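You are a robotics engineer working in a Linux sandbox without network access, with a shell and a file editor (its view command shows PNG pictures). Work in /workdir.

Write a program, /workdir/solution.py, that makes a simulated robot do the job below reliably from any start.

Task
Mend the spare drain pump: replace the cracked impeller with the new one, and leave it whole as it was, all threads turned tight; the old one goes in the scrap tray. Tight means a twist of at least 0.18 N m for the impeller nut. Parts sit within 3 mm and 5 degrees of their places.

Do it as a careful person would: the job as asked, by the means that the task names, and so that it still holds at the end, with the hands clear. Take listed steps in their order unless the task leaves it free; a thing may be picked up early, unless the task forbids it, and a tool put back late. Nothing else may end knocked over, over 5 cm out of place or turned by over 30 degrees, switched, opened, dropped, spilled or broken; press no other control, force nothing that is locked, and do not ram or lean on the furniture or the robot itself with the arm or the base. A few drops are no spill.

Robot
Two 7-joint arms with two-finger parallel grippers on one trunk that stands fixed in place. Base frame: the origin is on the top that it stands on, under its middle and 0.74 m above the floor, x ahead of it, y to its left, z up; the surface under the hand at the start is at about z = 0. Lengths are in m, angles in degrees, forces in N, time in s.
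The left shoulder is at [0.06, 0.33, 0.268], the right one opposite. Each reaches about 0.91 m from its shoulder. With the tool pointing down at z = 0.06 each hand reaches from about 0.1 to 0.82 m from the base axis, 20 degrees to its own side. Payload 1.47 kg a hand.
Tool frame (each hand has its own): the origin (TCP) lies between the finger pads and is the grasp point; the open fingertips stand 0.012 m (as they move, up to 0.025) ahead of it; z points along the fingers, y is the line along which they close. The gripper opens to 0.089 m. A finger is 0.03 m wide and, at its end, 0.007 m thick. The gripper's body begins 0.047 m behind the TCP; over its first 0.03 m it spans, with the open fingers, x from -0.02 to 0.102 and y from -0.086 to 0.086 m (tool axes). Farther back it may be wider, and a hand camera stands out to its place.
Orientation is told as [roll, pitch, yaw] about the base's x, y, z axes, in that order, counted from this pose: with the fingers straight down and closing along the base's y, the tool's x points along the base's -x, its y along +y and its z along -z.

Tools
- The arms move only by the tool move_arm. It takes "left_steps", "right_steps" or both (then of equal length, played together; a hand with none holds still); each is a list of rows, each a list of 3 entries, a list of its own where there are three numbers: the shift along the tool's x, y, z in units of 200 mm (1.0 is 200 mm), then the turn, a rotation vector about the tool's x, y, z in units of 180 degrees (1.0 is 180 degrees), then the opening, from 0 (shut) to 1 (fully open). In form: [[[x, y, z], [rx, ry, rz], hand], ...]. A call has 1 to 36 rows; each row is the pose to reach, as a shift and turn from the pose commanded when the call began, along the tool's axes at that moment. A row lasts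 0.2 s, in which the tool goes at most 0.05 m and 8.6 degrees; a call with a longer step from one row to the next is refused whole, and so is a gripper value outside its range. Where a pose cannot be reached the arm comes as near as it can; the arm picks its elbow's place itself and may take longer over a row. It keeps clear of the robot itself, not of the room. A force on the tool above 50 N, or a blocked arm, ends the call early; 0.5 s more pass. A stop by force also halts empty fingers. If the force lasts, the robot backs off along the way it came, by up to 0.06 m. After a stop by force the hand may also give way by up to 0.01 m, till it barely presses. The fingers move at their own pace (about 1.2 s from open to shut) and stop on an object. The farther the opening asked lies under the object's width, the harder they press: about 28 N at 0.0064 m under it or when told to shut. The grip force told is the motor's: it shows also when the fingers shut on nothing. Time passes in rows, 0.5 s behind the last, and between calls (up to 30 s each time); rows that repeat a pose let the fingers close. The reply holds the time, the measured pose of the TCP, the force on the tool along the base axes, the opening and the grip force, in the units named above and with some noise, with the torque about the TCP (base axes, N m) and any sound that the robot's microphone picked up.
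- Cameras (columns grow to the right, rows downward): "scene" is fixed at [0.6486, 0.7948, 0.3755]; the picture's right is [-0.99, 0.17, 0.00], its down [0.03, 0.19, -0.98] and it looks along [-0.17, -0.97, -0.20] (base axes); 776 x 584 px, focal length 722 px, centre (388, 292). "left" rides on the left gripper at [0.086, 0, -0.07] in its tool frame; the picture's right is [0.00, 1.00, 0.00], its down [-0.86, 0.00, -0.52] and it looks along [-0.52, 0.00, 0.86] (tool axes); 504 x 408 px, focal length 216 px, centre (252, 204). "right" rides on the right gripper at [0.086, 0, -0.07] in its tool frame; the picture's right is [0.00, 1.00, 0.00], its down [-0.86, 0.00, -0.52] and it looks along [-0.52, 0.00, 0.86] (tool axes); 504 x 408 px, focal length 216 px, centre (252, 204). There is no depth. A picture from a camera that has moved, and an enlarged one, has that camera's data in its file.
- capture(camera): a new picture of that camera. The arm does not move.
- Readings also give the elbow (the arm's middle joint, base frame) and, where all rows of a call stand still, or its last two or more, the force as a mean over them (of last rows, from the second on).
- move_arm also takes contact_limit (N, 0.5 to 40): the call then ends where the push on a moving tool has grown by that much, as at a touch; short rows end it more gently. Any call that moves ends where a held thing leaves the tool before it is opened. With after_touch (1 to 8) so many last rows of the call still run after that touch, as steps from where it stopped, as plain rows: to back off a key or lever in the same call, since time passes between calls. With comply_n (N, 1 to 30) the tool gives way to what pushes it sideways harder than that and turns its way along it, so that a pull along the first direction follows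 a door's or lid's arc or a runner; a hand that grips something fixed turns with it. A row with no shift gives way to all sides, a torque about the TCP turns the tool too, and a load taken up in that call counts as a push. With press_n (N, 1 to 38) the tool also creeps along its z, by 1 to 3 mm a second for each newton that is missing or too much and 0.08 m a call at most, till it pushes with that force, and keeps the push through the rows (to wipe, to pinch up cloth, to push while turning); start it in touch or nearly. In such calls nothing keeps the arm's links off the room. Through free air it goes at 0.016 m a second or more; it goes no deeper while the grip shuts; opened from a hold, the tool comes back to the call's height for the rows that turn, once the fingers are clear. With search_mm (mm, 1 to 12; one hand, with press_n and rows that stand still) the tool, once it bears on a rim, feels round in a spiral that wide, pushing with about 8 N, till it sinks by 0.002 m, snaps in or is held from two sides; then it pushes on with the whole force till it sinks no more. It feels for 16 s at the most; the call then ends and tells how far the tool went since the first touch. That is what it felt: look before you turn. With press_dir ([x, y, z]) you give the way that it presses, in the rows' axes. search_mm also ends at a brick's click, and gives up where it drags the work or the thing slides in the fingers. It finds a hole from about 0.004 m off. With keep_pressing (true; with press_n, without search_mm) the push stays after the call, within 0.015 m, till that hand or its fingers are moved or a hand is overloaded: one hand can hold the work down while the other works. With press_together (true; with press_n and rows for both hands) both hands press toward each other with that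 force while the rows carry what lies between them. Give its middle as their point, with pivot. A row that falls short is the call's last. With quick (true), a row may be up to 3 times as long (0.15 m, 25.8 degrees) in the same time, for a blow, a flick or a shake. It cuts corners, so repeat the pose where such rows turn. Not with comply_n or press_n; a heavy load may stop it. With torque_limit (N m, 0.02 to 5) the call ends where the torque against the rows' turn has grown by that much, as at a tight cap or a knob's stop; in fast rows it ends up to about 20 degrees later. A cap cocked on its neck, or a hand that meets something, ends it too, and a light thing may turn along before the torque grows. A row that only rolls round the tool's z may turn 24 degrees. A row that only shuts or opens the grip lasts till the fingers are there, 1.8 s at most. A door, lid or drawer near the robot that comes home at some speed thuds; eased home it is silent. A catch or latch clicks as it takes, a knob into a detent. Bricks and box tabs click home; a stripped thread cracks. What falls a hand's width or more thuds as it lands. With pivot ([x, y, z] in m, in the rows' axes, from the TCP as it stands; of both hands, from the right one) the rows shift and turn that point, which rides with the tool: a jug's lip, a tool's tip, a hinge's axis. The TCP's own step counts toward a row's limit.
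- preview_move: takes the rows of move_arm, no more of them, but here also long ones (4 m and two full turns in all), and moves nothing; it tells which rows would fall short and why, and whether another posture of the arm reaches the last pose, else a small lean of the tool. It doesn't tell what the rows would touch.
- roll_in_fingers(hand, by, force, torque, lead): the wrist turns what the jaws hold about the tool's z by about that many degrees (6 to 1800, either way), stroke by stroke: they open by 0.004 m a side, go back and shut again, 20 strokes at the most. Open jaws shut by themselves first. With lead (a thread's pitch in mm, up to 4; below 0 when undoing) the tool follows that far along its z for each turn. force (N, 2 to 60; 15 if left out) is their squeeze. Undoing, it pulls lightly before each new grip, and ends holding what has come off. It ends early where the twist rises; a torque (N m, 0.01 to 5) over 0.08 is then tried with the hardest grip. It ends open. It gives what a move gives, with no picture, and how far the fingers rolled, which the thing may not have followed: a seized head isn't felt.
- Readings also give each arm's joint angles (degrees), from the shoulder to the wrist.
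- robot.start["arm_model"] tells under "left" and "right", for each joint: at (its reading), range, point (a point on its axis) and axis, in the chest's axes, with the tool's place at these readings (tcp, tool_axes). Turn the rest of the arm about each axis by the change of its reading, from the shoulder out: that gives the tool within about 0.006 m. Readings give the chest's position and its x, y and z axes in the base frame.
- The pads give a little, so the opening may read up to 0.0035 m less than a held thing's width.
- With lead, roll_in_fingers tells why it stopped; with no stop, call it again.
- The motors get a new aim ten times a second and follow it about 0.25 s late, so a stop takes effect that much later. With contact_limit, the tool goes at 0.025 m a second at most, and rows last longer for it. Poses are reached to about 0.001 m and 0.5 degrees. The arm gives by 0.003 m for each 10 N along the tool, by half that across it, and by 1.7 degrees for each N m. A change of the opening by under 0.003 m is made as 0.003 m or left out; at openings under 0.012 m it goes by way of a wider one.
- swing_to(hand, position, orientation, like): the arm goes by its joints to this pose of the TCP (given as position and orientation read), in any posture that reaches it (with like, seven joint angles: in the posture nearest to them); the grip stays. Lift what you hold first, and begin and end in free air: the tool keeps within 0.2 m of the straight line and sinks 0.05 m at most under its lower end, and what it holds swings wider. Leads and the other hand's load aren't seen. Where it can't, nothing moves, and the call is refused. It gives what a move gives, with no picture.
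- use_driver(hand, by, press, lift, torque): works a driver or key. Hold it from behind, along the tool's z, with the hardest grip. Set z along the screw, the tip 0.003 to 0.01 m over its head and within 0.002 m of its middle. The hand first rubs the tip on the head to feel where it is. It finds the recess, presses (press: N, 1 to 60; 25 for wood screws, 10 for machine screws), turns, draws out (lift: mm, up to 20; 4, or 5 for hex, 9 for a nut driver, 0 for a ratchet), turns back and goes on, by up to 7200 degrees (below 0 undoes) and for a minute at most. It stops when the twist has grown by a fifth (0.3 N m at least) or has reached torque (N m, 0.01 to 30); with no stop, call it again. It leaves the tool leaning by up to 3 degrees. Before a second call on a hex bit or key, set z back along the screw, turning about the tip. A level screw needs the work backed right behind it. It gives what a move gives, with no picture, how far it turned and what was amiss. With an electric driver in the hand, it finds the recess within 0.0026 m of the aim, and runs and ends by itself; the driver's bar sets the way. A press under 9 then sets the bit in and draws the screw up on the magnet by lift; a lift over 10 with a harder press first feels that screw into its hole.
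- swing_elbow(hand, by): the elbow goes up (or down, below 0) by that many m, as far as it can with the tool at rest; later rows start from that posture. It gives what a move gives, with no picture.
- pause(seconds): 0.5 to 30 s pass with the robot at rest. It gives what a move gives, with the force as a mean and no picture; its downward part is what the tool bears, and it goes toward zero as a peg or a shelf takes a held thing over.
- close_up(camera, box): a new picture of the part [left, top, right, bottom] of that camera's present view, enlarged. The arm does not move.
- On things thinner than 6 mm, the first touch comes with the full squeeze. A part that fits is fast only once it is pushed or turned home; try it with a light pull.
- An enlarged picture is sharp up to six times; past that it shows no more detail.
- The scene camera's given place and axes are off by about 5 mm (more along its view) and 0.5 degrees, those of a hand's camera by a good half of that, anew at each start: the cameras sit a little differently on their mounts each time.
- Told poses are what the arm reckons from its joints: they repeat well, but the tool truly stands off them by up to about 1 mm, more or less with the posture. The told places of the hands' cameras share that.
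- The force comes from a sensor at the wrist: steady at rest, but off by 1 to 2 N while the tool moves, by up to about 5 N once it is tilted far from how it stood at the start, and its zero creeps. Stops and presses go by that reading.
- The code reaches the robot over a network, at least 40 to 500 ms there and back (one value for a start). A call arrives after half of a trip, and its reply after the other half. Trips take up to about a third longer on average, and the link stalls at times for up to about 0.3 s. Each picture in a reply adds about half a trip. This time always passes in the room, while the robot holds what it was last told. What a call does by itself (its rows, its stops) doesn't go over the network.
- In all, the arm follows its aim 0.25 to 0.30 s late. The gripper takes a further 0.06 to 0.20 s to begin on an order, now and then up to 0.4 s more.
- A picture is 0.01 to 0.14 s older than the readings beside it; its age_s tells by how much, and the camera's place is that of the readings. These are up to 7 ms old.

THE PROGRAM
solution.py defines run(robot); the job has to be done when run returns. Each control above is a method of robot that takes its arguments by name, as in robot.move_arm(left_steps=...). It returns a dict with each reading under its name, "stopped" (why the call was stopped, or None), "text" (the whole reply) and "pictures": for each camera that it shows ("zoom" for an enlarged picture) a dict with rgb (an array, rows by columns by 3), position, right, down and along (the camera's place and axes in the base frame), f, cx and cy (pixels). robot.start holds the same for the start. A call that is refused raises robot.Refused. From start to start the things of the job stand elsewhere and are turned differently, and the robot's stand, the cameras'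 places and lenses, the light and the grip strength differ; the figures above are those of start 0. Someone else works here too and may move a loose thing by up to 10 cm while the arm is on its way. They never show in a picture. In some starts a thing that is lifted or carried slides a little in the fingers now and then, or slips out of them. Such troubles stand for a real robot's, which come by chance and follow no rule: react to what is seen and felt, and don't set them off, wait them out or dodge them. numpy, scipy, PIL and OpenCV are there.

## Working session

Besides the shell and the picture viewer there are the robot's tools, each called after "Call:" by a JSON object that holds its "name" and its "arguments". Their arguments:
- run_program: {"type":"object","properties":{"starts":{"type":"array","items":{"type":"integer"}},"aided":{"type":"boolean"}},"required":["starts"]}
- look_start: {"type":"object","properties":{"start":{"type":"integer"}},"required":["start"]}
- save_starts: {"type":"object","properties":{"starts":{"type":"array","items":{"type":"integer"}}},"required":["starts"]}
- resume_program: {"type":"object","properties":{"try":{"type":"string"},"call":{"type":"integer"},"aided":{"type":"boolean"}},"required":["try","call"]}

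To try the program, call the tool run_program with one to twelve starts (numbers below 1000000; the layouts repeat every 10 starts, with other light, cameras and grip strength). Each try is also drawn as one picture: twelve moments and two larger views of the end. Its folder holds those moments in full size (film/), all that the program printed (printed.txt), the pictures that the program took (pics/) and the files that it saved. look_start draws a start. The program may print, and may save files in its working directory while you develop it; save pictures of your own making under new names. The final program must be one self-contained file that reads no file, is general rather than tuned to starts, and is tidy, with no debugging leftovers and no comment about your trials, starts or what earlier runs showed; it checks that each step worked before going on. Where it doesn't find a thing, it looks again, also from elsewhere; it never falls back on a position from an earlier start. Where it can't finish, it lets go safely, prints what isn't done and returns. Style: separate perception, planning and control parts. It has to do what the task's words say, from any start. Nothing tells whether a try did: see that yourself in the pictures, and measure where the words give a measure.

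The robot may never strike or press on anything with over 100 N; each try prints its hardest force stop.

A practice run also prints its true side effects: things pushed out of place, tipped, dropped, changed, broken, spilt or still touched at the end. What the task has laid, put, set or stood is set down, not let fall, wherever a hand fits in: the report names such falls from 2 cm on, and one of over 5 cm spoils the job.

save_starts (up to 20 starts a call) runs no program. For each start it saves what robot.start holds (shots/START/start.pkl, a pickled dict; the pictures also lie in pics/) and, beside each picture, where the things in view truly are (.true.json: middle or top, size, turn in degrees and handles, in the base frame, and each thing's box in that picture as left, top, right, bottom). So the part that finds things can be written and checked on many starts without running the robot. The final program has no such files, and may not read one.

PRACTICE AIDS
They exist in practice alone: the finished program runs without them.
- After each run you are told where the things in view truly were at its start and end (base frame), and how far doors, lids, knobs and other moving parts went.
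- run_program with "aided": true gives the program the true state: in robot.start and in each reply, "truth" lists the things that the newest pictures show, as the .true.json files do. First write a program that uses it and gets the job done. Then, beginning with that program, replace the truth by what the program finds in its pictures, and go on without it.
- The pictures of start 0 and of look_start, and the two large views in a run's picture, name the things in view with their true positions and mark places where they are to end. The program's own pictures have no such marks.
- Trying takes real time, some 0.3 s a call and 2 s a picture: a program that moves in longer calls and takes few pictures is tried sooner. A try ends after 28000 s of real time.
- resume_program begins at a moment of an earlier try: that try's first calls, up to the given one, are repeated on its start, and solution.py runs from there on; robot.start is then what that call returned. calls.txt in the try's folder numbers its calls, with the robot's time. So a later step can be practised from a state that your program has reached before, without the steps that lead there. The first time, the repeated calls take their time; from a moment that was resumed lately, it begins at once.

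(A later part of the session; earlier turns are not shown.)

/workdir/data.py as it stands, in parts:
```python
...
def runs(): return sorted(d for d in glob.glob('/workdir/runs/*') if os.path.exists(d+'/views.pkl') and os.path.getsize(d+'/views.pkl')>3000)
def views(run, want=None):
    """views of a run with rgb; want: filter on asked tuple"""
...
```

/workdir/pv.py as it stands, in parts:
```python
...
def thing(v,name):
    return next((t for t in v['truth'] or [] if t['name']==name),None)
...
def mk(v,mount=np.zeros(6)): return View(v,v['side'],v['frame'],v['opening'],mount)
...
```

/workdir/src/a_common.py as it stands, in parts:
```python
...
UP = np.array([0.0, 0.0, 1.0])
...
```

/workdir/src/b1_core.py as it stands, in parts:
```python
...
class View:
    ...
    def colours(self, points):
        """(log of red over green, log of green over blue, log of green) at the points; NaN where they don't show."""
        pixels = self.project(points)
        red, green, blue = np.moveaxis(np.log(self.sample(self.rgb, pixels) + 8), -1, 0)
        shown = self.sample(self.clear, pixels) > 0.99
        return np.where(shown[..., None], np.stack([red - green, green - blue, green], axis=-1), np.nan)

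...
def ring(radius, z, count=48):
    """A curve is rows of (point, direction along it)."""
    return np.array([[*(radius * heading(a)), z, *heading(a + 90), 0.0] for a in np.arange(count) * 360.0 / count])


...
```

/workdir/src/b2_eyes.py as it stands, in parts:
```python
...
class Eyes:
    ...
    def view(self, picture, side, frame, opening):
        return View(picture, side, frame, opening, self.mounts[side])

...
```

```bash
cd /workdir && cat src/e_job.py
```

```text
# ======================================================================================
# Control: the job
# ======================================================================================

OTHER_LOOKOUTS = np.array([[0.30, 0.26, 0.45, 0.0, 0.0], [0.42, 0.14, 0.45, 0.0, 0.0]])
STROKE = 240.0
STUD_TOP = 0.159
THREAD_LENGTH = 0.0065
TRIES = 5


class Job:
    def __init__(self, robot):
        self.robot = robot
        self.arms = {side: Arm(robot, side) for side in SHOULDERS}
        self.bench = Bench()
        self.eyes = Eyes(self.bench)
        self.arm = self.helper = self.planner = self.hold = None
        self.lost_at = {}

    # ---- looking

    def look(self, place=None, radius=None, arm=None):
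        arm = arm or self.arm
        picture = arm.picture(place, radius)
        return self.eyes.view(picture, arm.side, arm.frame(), arm.width)

    def look_at(self, part, place):
        return self.look(place[:3] + UP * part.height / 2, 1.15 * part.radius + 0.016)

    def look_round(self, arm):
        views = [self.look(arm=arm)]
        angle = -np.copysign(90.0, arm.read("joint angles")[6])
        for _ in range(3):
            try:
                arm.roll_wrist(angle)
            except self.robot.Refused:
                break
            views.append(self.look(arm=arm))
        return views

    def survey(self):
        """Find the things, from other places too if need be; choose the arm nearer to the pump and park the other."""
        views = []
        for lookout in (None, *OTHER_LOOKOUTS):
            for side, arm in self.arms.items():
                if lookout is not None:
                    arm.go(for_side(lookout, side))
                views += self.look_round(arm)
            if self.eyes.survey(views):
                break
        else:
            raise Trouble("the pump, the tray or the new impeller is nowhere to be seen")
        self.bench.places.update({part: self.seat(part) for part in (STRAINER, PLATE, NUT, OLD_IMPELLER)})
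        side = min(SHOULDERS, key=lambda side: np.linalg.norm(SHOULDERS[side] - self.bench.pump[:2]))
        self.arm, self.helper, self.planner = self.arms[side], self.arms[OTHER[side]], Planner(self.bench, side)
        self.park_helper()

    def park_helper(self):
        self.helper.swing(for_side(PARKED, self.helper.side), PARKED_JOINTS)

    def sight_pump(self, part):
        """Look at the uppermost part from all sides: that gives the pump's axis and the camera's true place."""
        place, views = self.seat(part), []
        easy = self.planner.easy_yaw(place)
        for offset, height in ((135, 0.11), (45, 0.07), (-45, 0.11), (-135, 0.07)):
            self.travel([self.planner.grasp(part, place, easy + offset * HANDEDNESS[self.arm.side])], height, FULL_OPENING)
            views.append(self.look(place[:3] + UP * 0.02, 0.095))
        self.eyes.sight_pump(part, views)

    def measure(self, ways, guess):
        """(the way in which a part stands near a guess, its place), or (None, None) if it doesn't show there."""
        return best_of([self.eyes.measure(ways, self.look_at(ways[0], guess), guess)], LIKELY) or (None, None)

    def search(self, part):
        """Look for a part: from where the hand is, from above its last place, then all over the bench."""
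        last = self.lost_at[part] = self.bench.places.pop(self.bench.way_of(part), self.lost_at.get(part))
        votes = []
        for count, pose in enumerate([None, *self.planner.lookouts(last)]):
            if pose is not None:
                try:
                    self.travel([pose], 0.0, FULL_OPENING)
                except Trouble:
                    continue
            for point in self.eyes.suspects(part, self.look())[:3]:
                guess = np.append(point[:3], last[3])
                votes.append(self.eyes.measure(part.ways, self.look_at(part, guess), guess))
                found = best_of(votes, max(CERTAIN - 0.04 * count, LIKELY))
                if found:
                    self.bench.places.update([found])
                    return
        raise Trouble(f"the {part.name} is nowhere to be seen")

    def find(self, part):
        """The way in which a part stands, and where."""
        if self.bench.way_of(part) is None:
            self.search(part)
        way = self.bench.way_of(part)
        return way, self.bench.places[way]

    # ---- handling

    def travel(self, poses, above=HOVER, opening=None):
        """Go by a clear way to just above the first of the poses that the arm can get to; gives that pose."""
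        for pose in poses[:12]:
            ways = self.planner.routes(self.arm.pose, backed(pose, above), opening or self.arm.width, self.hold)
            way = next((way for way in islice(ways, 3) if self.arm.can_reach([*way, pose])), None)
            if way:
                break
        else:
            self.arm.raise_elbow()
            raise Trouble("no fitting pose is in reach")
        done = self.arm.go(way[0], *([opening] if opening and opening != self.arm.opening else []), *way[1:])
        self.check_grip()
        self.arm.raise_elbow()
        if not done:
            raise Trouble("the hand did not get through")
        self.arm.tare()
        return pose

    def check_grip(self):
        if self.hold and not self.arm.holds(self.hold.part):
            part = self.hold.part.upright
            self.lost_at[part], self.hold = self.hold.place_at(self.arm.pose), None
            self.arm.go(FULL_OPENING, moved(self.arm.pose, z=0.04))
            raise Trouble(f"the {part.name} slipped from the fingers")

    def approach(self, part):
        """Hover over a part and see exactly how it lies; gives the pose that takes it."""
        for count in range(TRIES):
            way, place = self.find(part)
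            pose = self.travel(self.planner.grasps(way, place), opening=FULL_OPENING)
            seen_way, seen = self.measure(part.ways if part in self.lost_at else [part], place[:4])
            if seen is None:
                self.search(part)
                continue
            del self.bench.places[way]
            self.bench.places[seen_way] = seen
            if self.is_seated(part):
                seen = self.bench.places[part] = np.append(self.seat(part)[:3], seen[3])
            elif seen_way is NUT and self.is_on_stud(seen):
                seen = self.bench.places[part] = np.append(self.bench.pump[:2], seen[2:4])
            turned = np.abs(stance(seen) - stance(place))[:, 0 if way is LYING_NUT else 2].max()
            if seen_way is way and np.linalg.norm(seen[:3] - place[:3]) < 0.01 and turned < 0.15 * (1 + count):
                return self.planner.grasp(way, seen, *pose[3:])
        raise Trouble(f"the {part.name} can't be made out")

    def grip(self, part, place, pose):
        """Close the fingers on a part; false if they miss it."""
        clear = self.arm.go(backed(pose, 0.04), part.opening, backed(pose, 0.024))
        if clear and not self.arm.go(pose, step=SLOW, contact_limit=5):
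            clear = np.linalg.norm(self.arm.pose[:3] - pose[:3]) < 0.0045
            pose = backed(self.arm.pose, 0.003)
            self.arm.go(pose)
        if clear and self.arm.go(0.0) and self.arm.holds(part):
            self.hold = Hold.of(part, place, pose)
        else:
            self.arm.go(part.opening, backed(self.arm.pose, HOVER))
        return self.hold is not None

    def lift(self, height=0.04):
        if self.arm.go(moved(self.arm.pose, z=0.016), step=SLOW):
            self.arm.go(backed(self.arm.pose, height - 0.016))
        self.check_grip()

    def inspect(self):
        """See how the part sits in the fingers by now; false if that doesn't show."""
        if self.hold.part.fallen or abs(self.hold.lean) > 40:
            return False
        place = self.hold.place_at(self.arm.pose)
        hold = self.eyes.in_hand(self.hold, self.look_at(self.hold.part, place))
        if hold is None:
            self.arm.feel()
            self.check_grip()
            return False
        self.hold = hold
        return True

    def lower(self, goal, step=SLOW, beyond=0.004):
        """Go down to a pose and a little beyond, till something is felt; gives the height that is left."""
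        self.arm.go(moved(goal, z=-beyond), step=step, contact_limit=4)
        self.check_grip()
        return self.arm.pose[2] - goal[2]

    def release(self, place):
        self.arm.relax()
        part, self.hold = self.hold.part, None
        self.bench.places[part] = place
        self.arm.go(part.opening, backed(self.arm.pose, HOVER))

    def set_down(self, poses):
        """Stand the held part down by the first of the poses that is in reach and where it comes to rest."""
        for slack in (0.007, 0.007, 0.012, 0.02):
            goal = self.travel(poses)
            place = self.hold.place_at(goal)
            if self.inspect():
                goal = self.hold.pose_at(place, goal[3])
            self.arm.go(moved(goal, z=0.018))
            if -0.007 < self.lower(goal, beyond=0.01) < slack:
                return self.release(np.append(self.hold.place_at(self.arm.pose)[:2], place[2:]))
            self.lift(HOVER)
            poses = [other for other in poses if np.linalg.norm(other[:2] - goal[:2]) > 0.02]
        raise Trouble(f"there is no place for the {self.hold.part.name}")

    def set_aside(self):
        self.set_down(self.planner.spots(self.hold))

    def seat(self, part):
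        return np.array([*self.bench.pump[:2], part.seat, self.bench.pump[3]])

    def is_seated(self, part):
        place = self.bench.places.get(part)
        return place is not None and np.linalg.norm(place[:3] - self.seat(part)[:3]) + np.radians(tilt_of(place)) * part.radius / 2 < 0.004

    def is_on_stud(self, place):
        return self.bench.in_pump(place) and np.linalg.norm(place[:2] - self.bench.pump[:2]) < 0.004

    def pick(self, part):
        """Have a part in the hand, any way up, clear of what it stood on."""
        if self.hold:
            return
        pose = self.approach(part)
        way, place = self.find(part)
        if not self.grip(way, place, pose):
            raise Trouble(f"the fingers missed the {way.name}")
        del self.bench.places[way]
        if way is NUT and self.is_on_stud(place):
            self.undo_nut()
        self.lift()
        self.inspect()

    def take(self, part):
        """Have a part upright in the hand; one that has fallen over is stood upright first."""
        for _ in range(TRIES):
            self.pick(part)
            if self.hold.part is part:
                return
            if part is NUT:
                self.tip_nut()
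            elif abs(self.hold.lean) < 15:
                self.turn_over()
            self.set_aside()
        raise Trouble(f"the {part.name} won't stand upright")

    def remove(self, part):
        """Have a part off the pump, on the bare top."""
        if self.hold or self.find(part)[1][2] > 0.002:
            self.pick(part)
            self.set_aside()

    def seating_poses(self, part, height):
        """Poses that hold the part over its seat, turned so that it fits."""
        if part is NUT:
            return [self.hold.pose_at(self.seat(part)[:3] + UP * height, self.planner.easy_yaw(self.bench.pump) + STROKE / 2)]
        pose = self.planner.eased(self.hold.pose_for(self.seat(part) + [0, 0, height, 0]), part.period)
        other = np.copysign(part.period, self.planner.easy_yaw(pose) - pose[3])
        return [pose, self.hold.pose_for(self.hold.place_at(pose) + [0, 0, 0, other])]

    def bring(self, part):
        """Have a part level in the hand, just over the pump; gives the pose that seats it."""
        height = max(STUD_TOP, 0.168 * (part is STRAINER)) + 0.008 - part.seat
        for _ in range(TRIES):
            self.take(part)
            if self.hold.is_square():
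                pose = self.travel(self.seating_poses(part, height), 0.025)
                if self.inspect() and self.hold.is_square():
                    pose = min(self.seating_poses(part, height), key=lambda other: abs(other[3] - pose[3]))
                    self.arm.go(pose)
                    return moved(pose, z=-height)
            self.set_aside()
        raise Trouble(f"the {part.name} won't sit square in the fingers")

    def feel_round(self, goal):
        """Feel for the opening under the part; gives the goal, shifted to where the part has got."""
        self.arm.go(self.arm.pose, press_n=8, search_mm=4)
        self.check_grip()
        position, axes = self.arm.frame()
        middle = position + axes @ self.hold.offset
        pose = self.hold.pose_at(middle, self.arm.measured()[3])
        self.arm.go(pose, step=CREEP, angle=1.0)
        return moved(pose, z=goal[2] - pose[2])

    def wiggle(self, goal, swing):
        """Turn the part to and fro under a light push; gives the goal, turned as the part ends."""
        place = self.hold.place_at(self.arm.pose)
        turns = [self.hold.pose_for(place + [0, 0, 0, k * swing]) for k in (0, 1, -1, 0)]
        self.arm.go(*turns, angle=1.0, press_n=6, torque_limit=0.15)
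        self.check_grip()
        return moved(self.arm.pose, z=goal[2] - self.arm.pose[2])

    def ease_in(self, goal, slack=0.004):
        """Lower a part to its seat, turning it to and fro or feeling round where it catches."""
        for swing in (5, 0, 10, 0):
            if self.lower(goal, CREEP) < slack:
                return
            goal = self.wiggle(goal, swing) if swing else self.feel_round(goal)
        if self.lower(goal, CREEP) > slack:
            self.put_by(f"the {self.hold.part.name} does not go in")

    def put_by(self, reason):
        """Give up this try: the part is stood aside, to be taken afresh."""
        self.arm.relax()
        self.lift(HOVER)
        self.set_aside()
        raise Trouble(reason)

    def leave_seated(self, part):
        """Let go of a part and see that it sits in its place."""
        seat = self.seat(part)
        self.release(seat)
        for _ in range(2):
            _, seen = self.measure([part], seat)
            if seen is not None:
                self.bench.places[part] = seen
                break
            self.arm.go(moved(self.arm.pose, z=0.02, yaw=np.copysign(70, self.planner.easy_yaw(seat) - self.arm.pose[3])))
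        if not self.is_seated(part):
            raise Trouble(f"the {part.name} does not sit in its place")
        self.bench.places[part] = seat

    # ---- parts that have fallen over

    def tip_nut(self):
        """Plan to stand the nut down with the hand leant the other way: that tips it by a quarter turn."""
        hold = self.hold
        if hold.lean < TIPPING[0] / 2 and (hold.part is UPTURNED_NUT or abs(wrap(hold.yaw)) < 25):
            self.hold = hold.tipped(NUT if hold.part is LYING_NUT else LYING_NUT, TIPPING[1])

    def turn_over(self):
        """The helper takes the upturned part by its rim, rolls it over and gives it back."""
        fallen, part, helper = self.hold.part, self.hold.part.upright, self.helper
        meeting, roll = for_side(MEETING, self.arm.side), -90.0 * HANDEDNESS[helper.side]
        pose = self.travel([self.hold.pose_at(meeting, meeting[3])], 0.0)
        place, rim_middle = self.hold.place_at(pose), meeting[2] + part.height - part.rim / 2
        opening, stand_off = part.rim + 0.026, 0.05
        pinch = backed(np.array([*meeting[:2], rim_middle, meeting[3], 90.0]), part.radius - 0.02 + tip_reach(part.rim))
        helper.swing(backed(pinch, stand_off), MEETING_JOINTS, roll)
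        if helper.nudge(opening) and helper.nudge(opening, stand_off, contact_limit=4) \
                and helper.nudge(0.0, comply_n=4) and abs(helper.width - part.rim) < 0.004:
            above, self.lost_at[part], self.hold = moved(pose, z=0.11), place, None
            self.arm.go(fallen.opening, above)
            helper.nudge(0.0, roll=2 * roll)
            if not self.take_back(part, np.array([*meeting[:2], helper.read("position")[2] - part.rim / 2, meeting[3]])):
                self.arm.go(above)
                helper.nudge(0.0, roll=-2 * roll)
                self.grip(fallen, place, pose)
        helper.nudge(opening)
        helper.nudge(opening, -stand_off - 0.02)
        self.park_helper()
        if not self.hold:
            raise Trouble(f"the {part.name} slipped from the fingers")

    def take_back(self, part, place):
        """Take a part by its boss from the helper; false if that won't work."""
        yaw = place[3]
        for _ in range(3):
            self.arm.go(FULL_OPENING, backed(self.planner.grasp(part, place, yaw), HOVER))
            _, seen = self.measure([part], place[:4])
            place = place if seen is None else seen
            if self.grip(part, place, self.planner.grasp(part, place, yaw)):
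                return True
        return False

    # ---- the nut

    def regrip(self, pose):
        self.arm.go(NUT.width + 0.009, moved(pose, yaw=self.arm.pose[3] - pose[3]), pose, 0.0)
        self.check_grip()

    def is_nut_held_down(self, pose, turn_by=0.0):
        """Pull lightly on the nut, turning it meanwhile if need be; true if the thread holds it."""
        pulled = moved(pose, z=0.0027)
        self.arm.go(pulled, moved(pulled, yaw=turn_by))
        self.check_grip()
        return self.arm.force[2] < -2.5

    def undo_nut(self):
        pose, easy = self.arm.pose, self.planner.easy_yaw(self.bench.pump)
        for _ in range(18):
            angle = easy + STROKE / 2 - pose[3]
            if not self.is_nut_held_down(pose, angle) and self.arm.go(moved(self.arm.pose, z=0.006), step=CREEP, contact_limit=5):
                return
            pose = moved(pose, z=THREAD_PITCH * angle / 360, yaw=angle - STROKE)
            self.regrip(pose)
        self.release(self.seat(NUT))
        raise Trouble("the nut does not come off")

    def start_nut(self):
        """Set the nut on the stud and turn it till the thread holds it."""
        goal = moved(self.bring(NUT), z=THREAD_LENGTH)
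        for count in range(3):
            if self.lower(goal, CREEP) > 0.002 or count:
                goal = self.feel_round(goal)
            place = self.hold.place_at(moved(self.arm.pose, z=-0.0018))
            self.arm.go(*[self.hold.pose_for(place - [0, 0, 0, angle]) for angle in np.linspace(0, STROKE, 33)], torque_limit=0.2)
            if self.is_nut_held_down(np.append(self.arm.measured()[:3], self.arm.pose[3:])):
                return
            self.arm.go(moved(goal, z=0.008, yaw=self.arm.pose[3] - goal[3]), moved(goal, z=0.008))
        self.put_by("the nut does not take the thread")

    def run_down_nut(self):
        """Turn the nut down the stud, stroke by stroke, till it is tight; gives the turns that it took."""
        start = moved(self.planner.grasp(NUT, self.seat(NUT), self.planner.easy_yaw(self.bench.pump) + STROKE / 2), z=0.001)
        self.hold, turned = Hold.of(NUT, self.seat(NUT), start), STROKE
        while turned < 12 * 360:
            self.regrip(start)
            free = self.arm.go(moved(start, z=-0.0016), moved(start, z=-0.0016, yaw=-STROKE), torque_limit=0.2)
            turned += max(start[3] - self.arm.pose[3], 30)
            if (not free or self.arm.twist > 0.06 or turned > 6 * 360) and self.tighten_nut():
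                return turned / 360
        self.release(self.seat(NUT))
        raise Trouble("the nut does not get tight")

    def tighten_nut(self):
        """Turn on in small steps; true once the nut has taken the twist, false if it still runs free."""
        most = 0.0
        for count in range(12):
            self.arm.go(moved(self.arm.pose, yaw=-3), angle=1.5)
            most = max(most, self.arm.twist)
            if most > 1.6 * TIGHT or (count and most < 0.4 * TIGHT):
                break
        return most > 1.2 * TIGHT

    # ---- the steps

    def sight_strainer(self):
        self.sight_pump(STRAINER)

    def strainer_off(self):
        self.remove(STRAINER)

    def sight_plate(self):
        self.sight_pump(PLATE)

    def plate_off(self):
        self.remove(PLATE)

    def nut_off(self):
        self.remove(NUT)

    def scrap_impeller(self):
        for _ in range(TRIES):
            if not self.hold and self.bench.in_tray(self.find(OLD_IMPELLER)[1]):
                return
            self.pick(OLD_IMPELLER)
            self.travel(self.planner.tray_spots(self.hold), 0.12)
            self.eyes.find_tray(self.look())
            self.set_down(self.planner.tray_spots(self.hold))
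            self.search(OLD_IMPELLER)
        raise Trouble("the cracked impeller is not in the tray")

    def fit(self, part):
        self.ease_in(self.bring(part))
        self.arm.go(self.arm.pose, 0.0, 0.0, press_n=8)
        self.leave_seated(part)

    def fit_impeller(self):
        self.fit(NEW_IMPELLER)

    def fit_nut(self):
        self.start_nut()
        turns = self.run_down_nut()
        self.leave_seated(NUT)
        if turns < 4:
            raise Trouble("the nut got tight too soon")

    def fit_plate(self):
        self.fit(PLATE)

    def fit_strainer(self):
        goal = self.bring(STRAINER)
        self.arm.heard = ""
        self.ease_in(goal)
        for push in (22, 30, 38):
            self.arm.go(self.arm.pose, *[0.0] * 5, press_n=push)
            if "snap" in self.arm.heard:
                break
        else:
            self.arm.go(moved(self.arm.pose, z=-46 * GIVE[2]), step=CREEP * 8)
        self.leave_seated(STRAINER)
        if "snap" not in self.arm.heard:
            raise Trouble("the strainer has not snapped home")

    def withdraw(self):
        """Put down whatever is still held, and take the hand up out of the way."""
        if self.hold:
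            self.set_aside()
        if self.arm:
            self.arm.go(moved(self.arm.pose, z=max(CEILING - self.arm.pose[2], 0)), FULL_OPENING)

    def steps(self):
        return [("find the things", self.survey),
                ("find the pump's axis", self.sight_strainer),
                ("take off the strainer", self.strainer_off),
                ("find the plate's tab", self.sight_plate),
                ("take off the inlet plate", self.plate_off),
                ("take off the nut", self.nut_off),
                ("put the cracked impeller in the scrap tray", self.scrap_impeller),
                ("fit the new impeller", self.fit_impeller),
                ("tighten the nut", self.fit_nut),
                ("put back the inlet plate", self.fit_plate),
                ("put back the strainer", self.fit_strainer)]

    def attempt(self, step):
        """Try a step till it works; false if it won't."""
        for _ in range(2 * TRIES):
            try:
                step()
                return True
            except (Trouble, self.robot.Refused) as trouble:
                print(f"Trouble: {trouble}.")
        return False


def run(robot):
    job = Job(robot)
    steps = job.steps()
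    while steps and job.attempt(steps[0][1]):
        steps.pop(0)
    job.attempt(job.withdraw)
    print("Not done: " + "; ".join(name for name, _ in steps) + "." if steps else "The pump is mended.")
```

```bash
cd /workdir && cat t24.py t23.py t20.py dev_eyes.py dev_torture.py | head -230; ls
```

```text
from pv import *
import sys,glob,pickle,time
def stats(view,p,way):
    m=p[:3]+UP*way.height*0.6
    ins=np.vstack([m+ring(r,0,24)[:,:3] for r in (0.005,0.007,0.009)]); out=np.vstack([m+ring(r,0,36)[:,:3] for r in (0.021,0.025)])
    a=view.colours(ins); b=view.colours(out)
    return np.nanpercentile(a[:,1],[25,50,80]).round(2), np.nanmedian(a[:,0]).round(2), np.nanmedian(a[:,2]).round(1), np.nanmedian(b[:,1]).round(2)
T=[]
for r in sorted(glob.glob('runs/02[5678]*')):
    r=os.path.basename(r)
    for v in data.views(r,lambda a:a[0] in('near','far','measure') and 'nut' in a[1]):
        t=thing(v,'impeller nut'); view=mk(v,v['mount'])
        if 'result' in v and t and np.linalg.norm(v['result'][2][:2]-t['centre'][:2])>0.03:
            print(r,'FALSE',round(v['result'][0],2),*stats(view,v['result'][2],NUT)); continue
        p=np.array(t['centre'])-UP*0.0075 if t else v['asked'][0][2] if v['asked'][0][0]=='measure' else None
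        if p is not None and np.isfinite(view.colours(p[None,:3]+UP*0.01)).all():
            s=stats(view,p,NUT); T.append([*s[0],*s[1:],s[0][1]-s[3]])
            if s[0][1]<0.6 or s[0][1]-s[3]<0.25: print(r,'true',p[:3],*s)
print(len(T)); print(np.percentile(T,[0,5,25,50,95],axis=0).round(2))
from pv import *
import sys,glob,pickle,time
bad=[]
for r in sorted(glob.glob('runs/02[67]*'))[int(sys.argv[1])::2]:
    r=os.path.basename(r); line={}
    for v in data.views(r,lambda a:a[0]=='locate'):
        part=PARTS[v['asked'][0][1]]; t=thing(v,NAMES[part])
        if not t or 'bench' not in v or t['centre'][2]<0.003: continue
        e=Eyes(Bench(**pickle.loads(v['bench']))); view=mk(v,v['mount']); c=np.array(t['centre']); t0=time.time()
        S=e.suspects(part,view); px=view.project(c)
        if c[2]>0.1: view=mk(v,v['mount'])
        vis=np.isfinite(view.colours(c+ring(part.radius*.8,0,12)[:,:3])[:,0]).mean()
        d=[np.linalg.norm((s[:3]+UP*part.height/2-c)*[1,1,.5]) for s in S]; rank=next((k for k,x in enumerate(d) if x<0.022),None)
        line.setdefault((part.name[:10],t['tilt']),[]).append(f'{rank}/{len(S)}v{vis:.1f}')
        if (rank is None or rank>2) and vis>0.7:
            im=draw(view); cv2.circle(im,tuple(px.astype(int)),int(1.5*part.radius/view.pixel_size(c)),(0,255,0),1)
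            for k,s in enumerate(S[:4]): cv2.putText(im,str(k),tuple(view.project(s[:3]).astype(int)),0,0.5,(255,0,0),2)
            bad.append((im,f"{r[-2:]} {part.name} {t['tilt']} {rank}"))
    for k,x in line.items(): print(r[-2:],*k,*x,f'{time.time()-t0:.1f}s',flush=True)
if bad: grid([b[0] for b in bad[:12]],out=f'pics/s{sys.argv[1]}.png',cols=4,labels=[b[1] for b in bad[:12]])
# identify on drop close-ups
from pv import *
import sys,glob,pickle,time
import pv
bad=[]; rng=np.random.default_rng(0)
def kind(t,part):
    if t['tilt']<45: return part
    if t['tilt']>135: return part.ways[1]
    return LYING_NUT if part is NUT else None
SUP={}
_f=Eyes.settle
def spy(s,part,*a,**k):
    f=_f(s,part,*a,**k); SUP[part]=max(SUP.get(part,0),f[0]); return f
Eyes.settle=spy
names=sys.argv[2:]
for r in sorted(glob.glob('runs/02[67]*'))[int(sys.argv[1])::2]:
    r=os.path.basename(r); V=data.views(r); bench=None
    for v in V:
        if 'bench' in v: bench=Bench(**pickle.loads(v['bench']))
        a=v['asked'][0] if v['asked'] else ('',)
        if a[0] not in ('near','far') or not any(n in a[1] for n in names): continue
        part=PARTS[a[1]]; t=thing(v,NAMES[part])
        if not t or t['centre'][2]<0.003: continue
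        way=kind(t,part); e=Eyes(bench); view=mk(v,v['mount']); c=np.array(t['centre'])
        vis=np.isfinite(view.colours(c+ring(part.radius,0,12)[:,:3])[:,0]).mean()
        if vis<0.6: continue
        lvl=bench.level_under(part,c); g=np.array([*c[:2]+rng.uniform(-.008,.008,2),lvl,0])
        SUP.clear(); t0=time.time(); f=e.measure(part.ways,view,g)
        s=' '.join(f'{SUP.get(w,0):.2f}' for w in part.ways)
        if f is None: ok=False; txt='None'
        else:
            w,p=f; m=p[:3]+stance(p)[:,2]*w.height/2; err=(m-c)*1000; tt=min(t['tilt'],abs(180-t['tilt'])) if way is not LYING_NUT else 0
            ok=w is way and np.abs(err).max()<(7 if part is PLATE else 4)+4*(a[0]=='far') and abs(tilt_of(p)-tt)<7; txt=f"{w.name[:12]} err {np.round(err)} tilt {tilt_of(p):.0f} yaw {p[3]:.0f}"
        if not ok or t['tilt']>5: print(r[-2:],a[0],part.name[:9],t['tilt'],'OK ' if ok else 'BAD',txt,'|',s,f'{time.time()-t0:.1f}s',flush=True)
        if not ok: bad.append((draw(view,[(OUTLINES[f[0]],f[1],(0,255,0))] if f else []),f"{r[-2:]} {a[0]} {t['tilt']} {s}"))
if bad: grid([b[0] for b in bad[:18]],out=f'pics/s{sys.argv[1]}.png',cols=6,scale=0.66,labels=[b[1] for b in bad[:18]])

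NAMES = {STRAINER: 'pump strainer', PLATE: 'inlet plate', NUT: 'impeller nut', OLD_IMPELLER: 'cracked impeller', NEW_IMPELLER: 'new impeller'}
_Eyes, _best_of, _SUP = Eyes, best_of, [0]


def best_of(votes, least):
    _SUP[0] = round(max([v[0] for v in votes] + [0]), 2)
    return _best_of(votes, least)


def _thing(part, view):
    return next((t for t in view.rec.get('truth') or [] if t['name'] == NAMES[part.upright]), None)


def _true(part, view):
    t = _thing(part, view)
    return t and (t['centre'], t['tilt'])


def _cmp(part, view, p):
    t = _thing(part, view)
    if t is None or p is None: return f'true {_true(part, view)}'
    c = np.array(t['centre']) - np.append(0.0045 * heading(t['yaw'] - 90.0) * (part is PLATE), 0)
    return f"err {np.round((p[:3] + stance(p)[:, 2] * part.height / 2 - c) * 1000, 1)} {wrap(p[3] - t['yaw'] + 90, part.period):.1f} tilt {t['tilt']}"


class Eyes(_Eyes):
    def view(s, picture, side, frame, opening):
        v = super().view(picture, side, frame, opening)
        v.rec = {k: x for k, x in picture.items() if k != 'rgb'}
        v.rec.update(side=side, frame=frame, opening=opening, asked=[], mount=s.mounts[side].copy()); _VIEWS.append(v.rec)
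        return v

    def survey(s, views):
        for v in views: v.rec['asked'].append(('survey',))
        ok = super().survey(views); b = s.bench
        print('      bench', ok, b.pump, b.tray, b.leaflet, b.places.get(NEW_IMPELLER))
        return ok

    def find_tray(s, view):
        view.rec['asked'].append(('tray',)); super().find_tray(view); print('      tray', s.bench.tray, _SUP)

    def sight_pump(s, part, views):
        for v in views: v.rec['asked'].append(('sight', part.name))
        super().sight_pump(part, views)
        print('      sight', s.bench.pump, s.mounts[views[0].side], _cmp(part, views[0], s.bench.places[part]))

    def suspects(s, part, view):
        view.rec['asked'].append(('locate', part.name, None)); view.rec['bench'] = _pickle.dumps({k: v for k, v in vars(s.bench).items() if k not in ('room', 'places')})
        r = super().suspects(part, view); print('      suspects', part.name, *r[:3], 'true', _true(part, view)); return r

    def measure(s, ways, view, guess):
        view.rec['asked'].append(('measure', ways[0].name, guess.copy(), len(ways))); view.rec['bench'] = _pickle.dumps({k: v for k, v in vars(s.bench).items() if k not in ('room', 'places')})
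        r = sup, (way, p) = super().measure(ways, view, guess); view.rec['result'] = (sup, way.name, p.copy())
        print('      measure', way.name, p, round(sup, 2), _cmp(way, view, p)); return r

    def in_hand(s, hold, view):
        view.rec['asked'].append(('in_hand', hold.part.name, hold.offset, hold.yaw, hold.lean))
        h = super().in_hand(hold, view)
        p = h and np.append(view.frame[0] + view.frame[1] @ h.offset, h.yaw + bearing(view.frame[1][:, 1]) - 90)
        print('      hold', *([h.offset, round(h.yaw, 1), round(h.lean, 1), 'change', h.offset - hold.offset, round(h.yaw - hold.yaw, 1)] if h else [None]), _SUP, _cmp(hold.part, view, p))
        return h

# ---- practice only: let parts go on their way, to exercise the recovery
DROPS = _DROPS_
_travel, _go = Job.travel, Arm.go


def _drop_travel(job, poses, above=HOVER, opening=None):
    if not hasattr(job, 'rng'):
        job.rng = np.random.default_rng(int(job.robot.start['pictures']['scene']['rgb'].sum()))
        job.todo = DROPS(job.rng); job.carries = {}
        print('!! plan', {k.name: v for k, v in job.todo.items()})
    part = job.hold and job.hold.part
    if part in job.todo and len(poses):
        job.carries[part] = job.carries.get(part, 0) + 1
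        if job.carries[part] >= job.todo[part][0]:
            want = job.todo.pop(part)[1]
            def go(*stops, **kw):
                arm = job.arm; del arm.go
                steps = arm.steps(stops)
                d = np.array([np.linalg.norm(p[:2] - job.bench.pump[:2]) for p, _ in steps]); k = int(np.argmin(np.abs(d - want)))
                print(f'!! drop {part.name} d {d[k]:.2f} z {steps[k][0][2]:.2f}')
                steps = [(p, o if i <= k else part.width + 0.03) for i, (p, o) in enumerate(steps) if i <= k or i <= k + 5 and p[2] >= steps[k][0][2] - 0.02]
                steps.append((steps[-1][0], part.width + 0.03))
                for lot in arm.calls(steps):
                    arm.take_in(job.robot.move_arm(**{f"{arm.side}_steps": arm.rows(lot)}), lot, False)
                return False
            job.arm.go = go
    return _travel(job, poses, above, opening)


Job.travel = _drop_travel
acc.pkl
build.sh
cal.py
cols.pkl
data.py
dev_drop.py
dev_eyes.py
dev_log.py
dev_t.py
dev_torture.py
dev_truth.py
e1.py
e2.py
ed.py
exp.py
exp_tail.py
keep
kin.py
kin0.py
last.sh
lg.py
lib0.py
mock.py
mounts.pkl
o0.txt
o1.txt
o10.txt
o12.txt
pics
pv.py
runs
sheet.py
shots
slips.py
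solution.py
src
start0
states.pkl
t1.py
t10.py
t11.py
t12.py
t13.py
t14.py
t15.py
t16.py
t17.py
t18.py
t19.py
t2.py
t20.py
t21.py
t22.py
t23.py
t24.py
t3.py
t4.py
t5.py
t6.py
t7.py
t8.py
t9.py
tort.sh
util.py
```

```bash
cd /workdir && cat data.py pv.py | head -90; ls runs | awk -F_ '{print $1}' | uniq -c | tr '\n' ' '; ls runs | tail -5
```

```text
import pickle, glob, json, os, numpy as np
from PIL import Image
def runs(): return sorted(d for d in glob.glob('/workdir/runs/*') if os.path.exists(d+'/views.pkl') and os.path.getsize(d+'/views.pkl')>3000)
def views(run, want=None):
    """views of a run with rgb; want: filter on asked tuple"""
    run = run if run.startswith('/') else '/workdir/runs/'+run
    V=pickle.load(open(run+'/views.pkl','rb'))
    files=sorted(f for f in glob.glob(run+'/pics/*.png') if not os.path.basename(f).startswith('000'))
    assert len(files)==len(V),(run,len(files),len(V))
    out=[]
    for v,f in zip(V,files):
        v['file']=f; v['run']=os.path.basename(run)
        if want is None or any(want(a) for a in v['asked']):
            v['rgb']=np.array(Image.open(f).convert('RGB')); out.append(v)
    return out
import numpy as np, cv2, data
from PIL import Image
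exec(open('/workdir/src/a_common.py').read()); exec(open('/workdir/src/b1_core.py').read())
import os
if os.path.exists('/workdir/src/b2_eyes.py'): exec(open('/workdir/src/b2_eyes.py').read())
np.set_printoptions(precision=4,suppress=True,linewidth=170)
PARTS={p.name:p for p in (STRAINER,PLATE,NUT,OLD_IMPELLER,NEW_IMPELLER)}
NAMES = {STRAINER: 'pump strainer', PLATE: 'inlet plate', NUT: 'impeller nut', OLD_IMPELLER: 'cracked impeller', NEW_IMPELLER: 'new impeller'}
def thing(v,name):
    return next((t for t in v['truth'] or [] if t['name']==name),None)
def true_place(v,part):
    t=thing(v,NAMES[part])
    if t is None: return None
    p=np.array([*t['centre'][:2], sum(t['foot_top_z'])/2-part.height/2, t['yaw']-90.0])
    if part is PLATE: p[:2]-=0.0045*heading(p[3])
    return p
def mk(v,mount=np.zeros(6)): return View(v,v['side'],v['frame'],v['opening'],mount)
def draw(view,items=(),gain=1.0,mask=True):
    im=np.clip(255*(view.rgb/255)**0.7*gain,0,255).astype(np.uint8).copy()
    if mask:
        cs,_=cv2.findContours((view.clear<0.5).astype(np.uint8),cv2.RETR_LIST,cv2.CHAIN_APPROX_NONE); cv2.drawContours(im,cs,-1,(255,0,255),1)
    for o,p,col in items:
        px=view.project(o.at(p)[0])[o.unhidden(p,view)]
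        for u,w in px: cv2.circle(im,(int(round(u*16)),int(round(w*16))),18,col,-1,cv2.LINE_AA,4)
    return im
def grid(ims,out='/workdir/pics/s1.png',cols=4,scale=1.0,labels=None):
    ims=[cv2.resize(i,None,fx=scale,fy=scale,interpolation=cv2.INTER_AREA) for i in ims]
    h=max(i.shape[0] for i in ims); w=max(i.shape[1] for i in ims)
    S=np.zeros((h*((len(ims)+cols-1)//cols),w*cols,3),np.uint8)
    for k,i in enumerate(ims):
        if labels: cv2.putText(i,labels[k],(3,13),0,0.42,(255,255,0),1,cv2.LINE_AA)
        S[k//cols*h:k//cols*h+i.shape[0],k%cols*w:k%cols*w+i.shape[1]]=i
    Image.fromarray(S).save(out)
      1 002       1 003       1 004       1 005       1 006       1 007       1 008       1 009       1 010       1 011       2 012       2 013       1 014       1 015       1 016       4 017       1 018      10 019       1 020      12 021       2 022      12 023       2 024      10 025       2 026      12 027       2 028 027_start62
027_start64
027_start70
028_start53
028_start61
```

```bash
cd /workdir && cat > t25.py <<'E'
from pv import *
import sys,glob,pickle,time
def stats(view,p):
    m=p[:3]+UP*0.009
    ins=np.vstack([m+ring(r,0,24)[:,:3] for r in (0.006,0.0085)])
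    a=view.colours(ins); d=a[:,1]-a[:,0]
    return [*np.nanmedian(a,axis=0), np.nanpercentile(a[:,1],80), *np.nanpercentile(d,[15,50,80])]
T={};F=[]
for r in data.runs():
    n=os.path.basename(r)
    if int(n[:3])<17: continue
    try: V=data.views(r,lambda a:a[0] in('near','far','measure','in_hand') and 'nut' in str(a[1]))
    except Exception as e: continue
    for v in V:
        t=thing(v,'impeller nut') if v.get('truth') else None; view=mk(v,v['mount'])
        if 'result' in v and t and np.linalg.norm(v['result'][2][:2]-t['centre'][:2])>0.03:
            F.append(stats(view,v['result'][2])+[v['result'][0]]); continue
        if t: p=np.array(t['centre'])-UP*0.0075
        elif v['asked'][0][0]=='measure' and n[-2:] not in('42','57'): p=v['asked'][0][2]
        else: continue
        if np.isfinite(view.colours(p[None,:3]+UP*0.01)).all(): T.setdefault(n[-2:],[]).append(stats(view,p))
A=np.array(sum(T.values(),[]))
print('red yellow light y80 d15 d50 d80',len(A),len(T)); print(np.percentile(A,[0,2,10,50,90,100],axis=0).round(2))
print('false'); print(np.array(F).round(2))
low=A[A[:,6]<0.45]; print('low',len(low)); print(low[:25].round(2))
E
python3 t25.py
```

```text
Traceback (most recent call last):
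  File "/workdir/t25.py", line 15, in <module>
    t=thing(v,'impeller nut') if v.get('truth') else None; view=mk(v,v['mount'])
                                                                     ~^^^^^^^^^
KeyError: 'mount'
```

```bash
cd /workdir && sed -i "s/mk(v,v\['mount'\])/mk(v,v.get('mount',np.zeros(6)))/" t25.py && python3 t25.py
```

```text
red yellow light y80 d15 d50 d80 276 46
[[-0.03 -0.01  3.33  0.   -0.04 -0.02  0.03]
 [ 0.    0.02  3.81  0.47 -0.01  0.01  0.41]
 [ 0.1   0.46  4.03  0.84  0.03  0.41  0.52]
 [ 0.36  0.89  4.49  1.05  0.47  0.54  0.63]
 [ 0.49  1.14  5.33  1.29  0.55  0.65  0.8 ]
 [ 0.55  1.36  5.57  1.42  0.81  0.84  0.88]]
false
[[ 0.33  0.47  3.89  0.54  0.07  0.13  0.16  0.34]
 [ 0.39  0.5   3.53  0.59 -0.03  0.09  0.19  0.33]
 [ 0.4   0.55  4.11  0.58  0.1   0.15  0.18  0.35]
 [ 0.33  0.46  4.11  0.52  0.09  0.13  0.15  0.39]
 [ 0.41  0.54  3.68  0.58  0.07  0.12  0.18  0.29]
 [ 0.41  0.55  3.75  0.64  0.    0.14  0.2   0.28]
 [ 0.41  0.51  3.79  0.56  0.07  0.13  0.16  0.35]
 [ 0.4   0.62  3.95  0.66  0.15  0.21  0.25  0.26]
 [ 0.4   0.57  3.73  0.63  0.    0.16  0.23  0.31]
 [ 0.39  0.53  3.97  0.58  0.06  0.12  0.17  0.35]
 [ 0.4   0.54  4.04  0.58  0.06  0.14  0.17  0.34]
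 [ 0.44  0.63  4.02  0.84  0.11  0.17  0.32  0.5 ]
 [ 0.51  0.64  3.75  0.72  0.09  0.14  0.21  0.57]]
low 10
[[ 0.    0.32  5.57  0.44  0.05  0.29  0.43]
 [ 0.04  0.03  5.44  0.73 -0.01 -0.01  0.4 ]
 [ 0.    0.09  5.57  0.27  0.    0.09  0.26]
 [ 0.    0.04  5.57  0.1   0.    0.04  0.1 ]
 [ 0.    0.24  5.57  0.36  0.07  0.21  0.36]
 [ 0.04  0.43  5.5   0.49  0.2   0.39  0.42]
 [-0.03  0.    5.57  0.    0.02  0.03  0.03]
 [ 0.06  0.46  5.51  0.58  0.3   0.4   0.44]
 [ 0.07  0.46  5.5   0.56  0.36  0.39  0.42]
 [ 0.04  0.07  5.38  0.07  0.02  0.03  0.04]]
```

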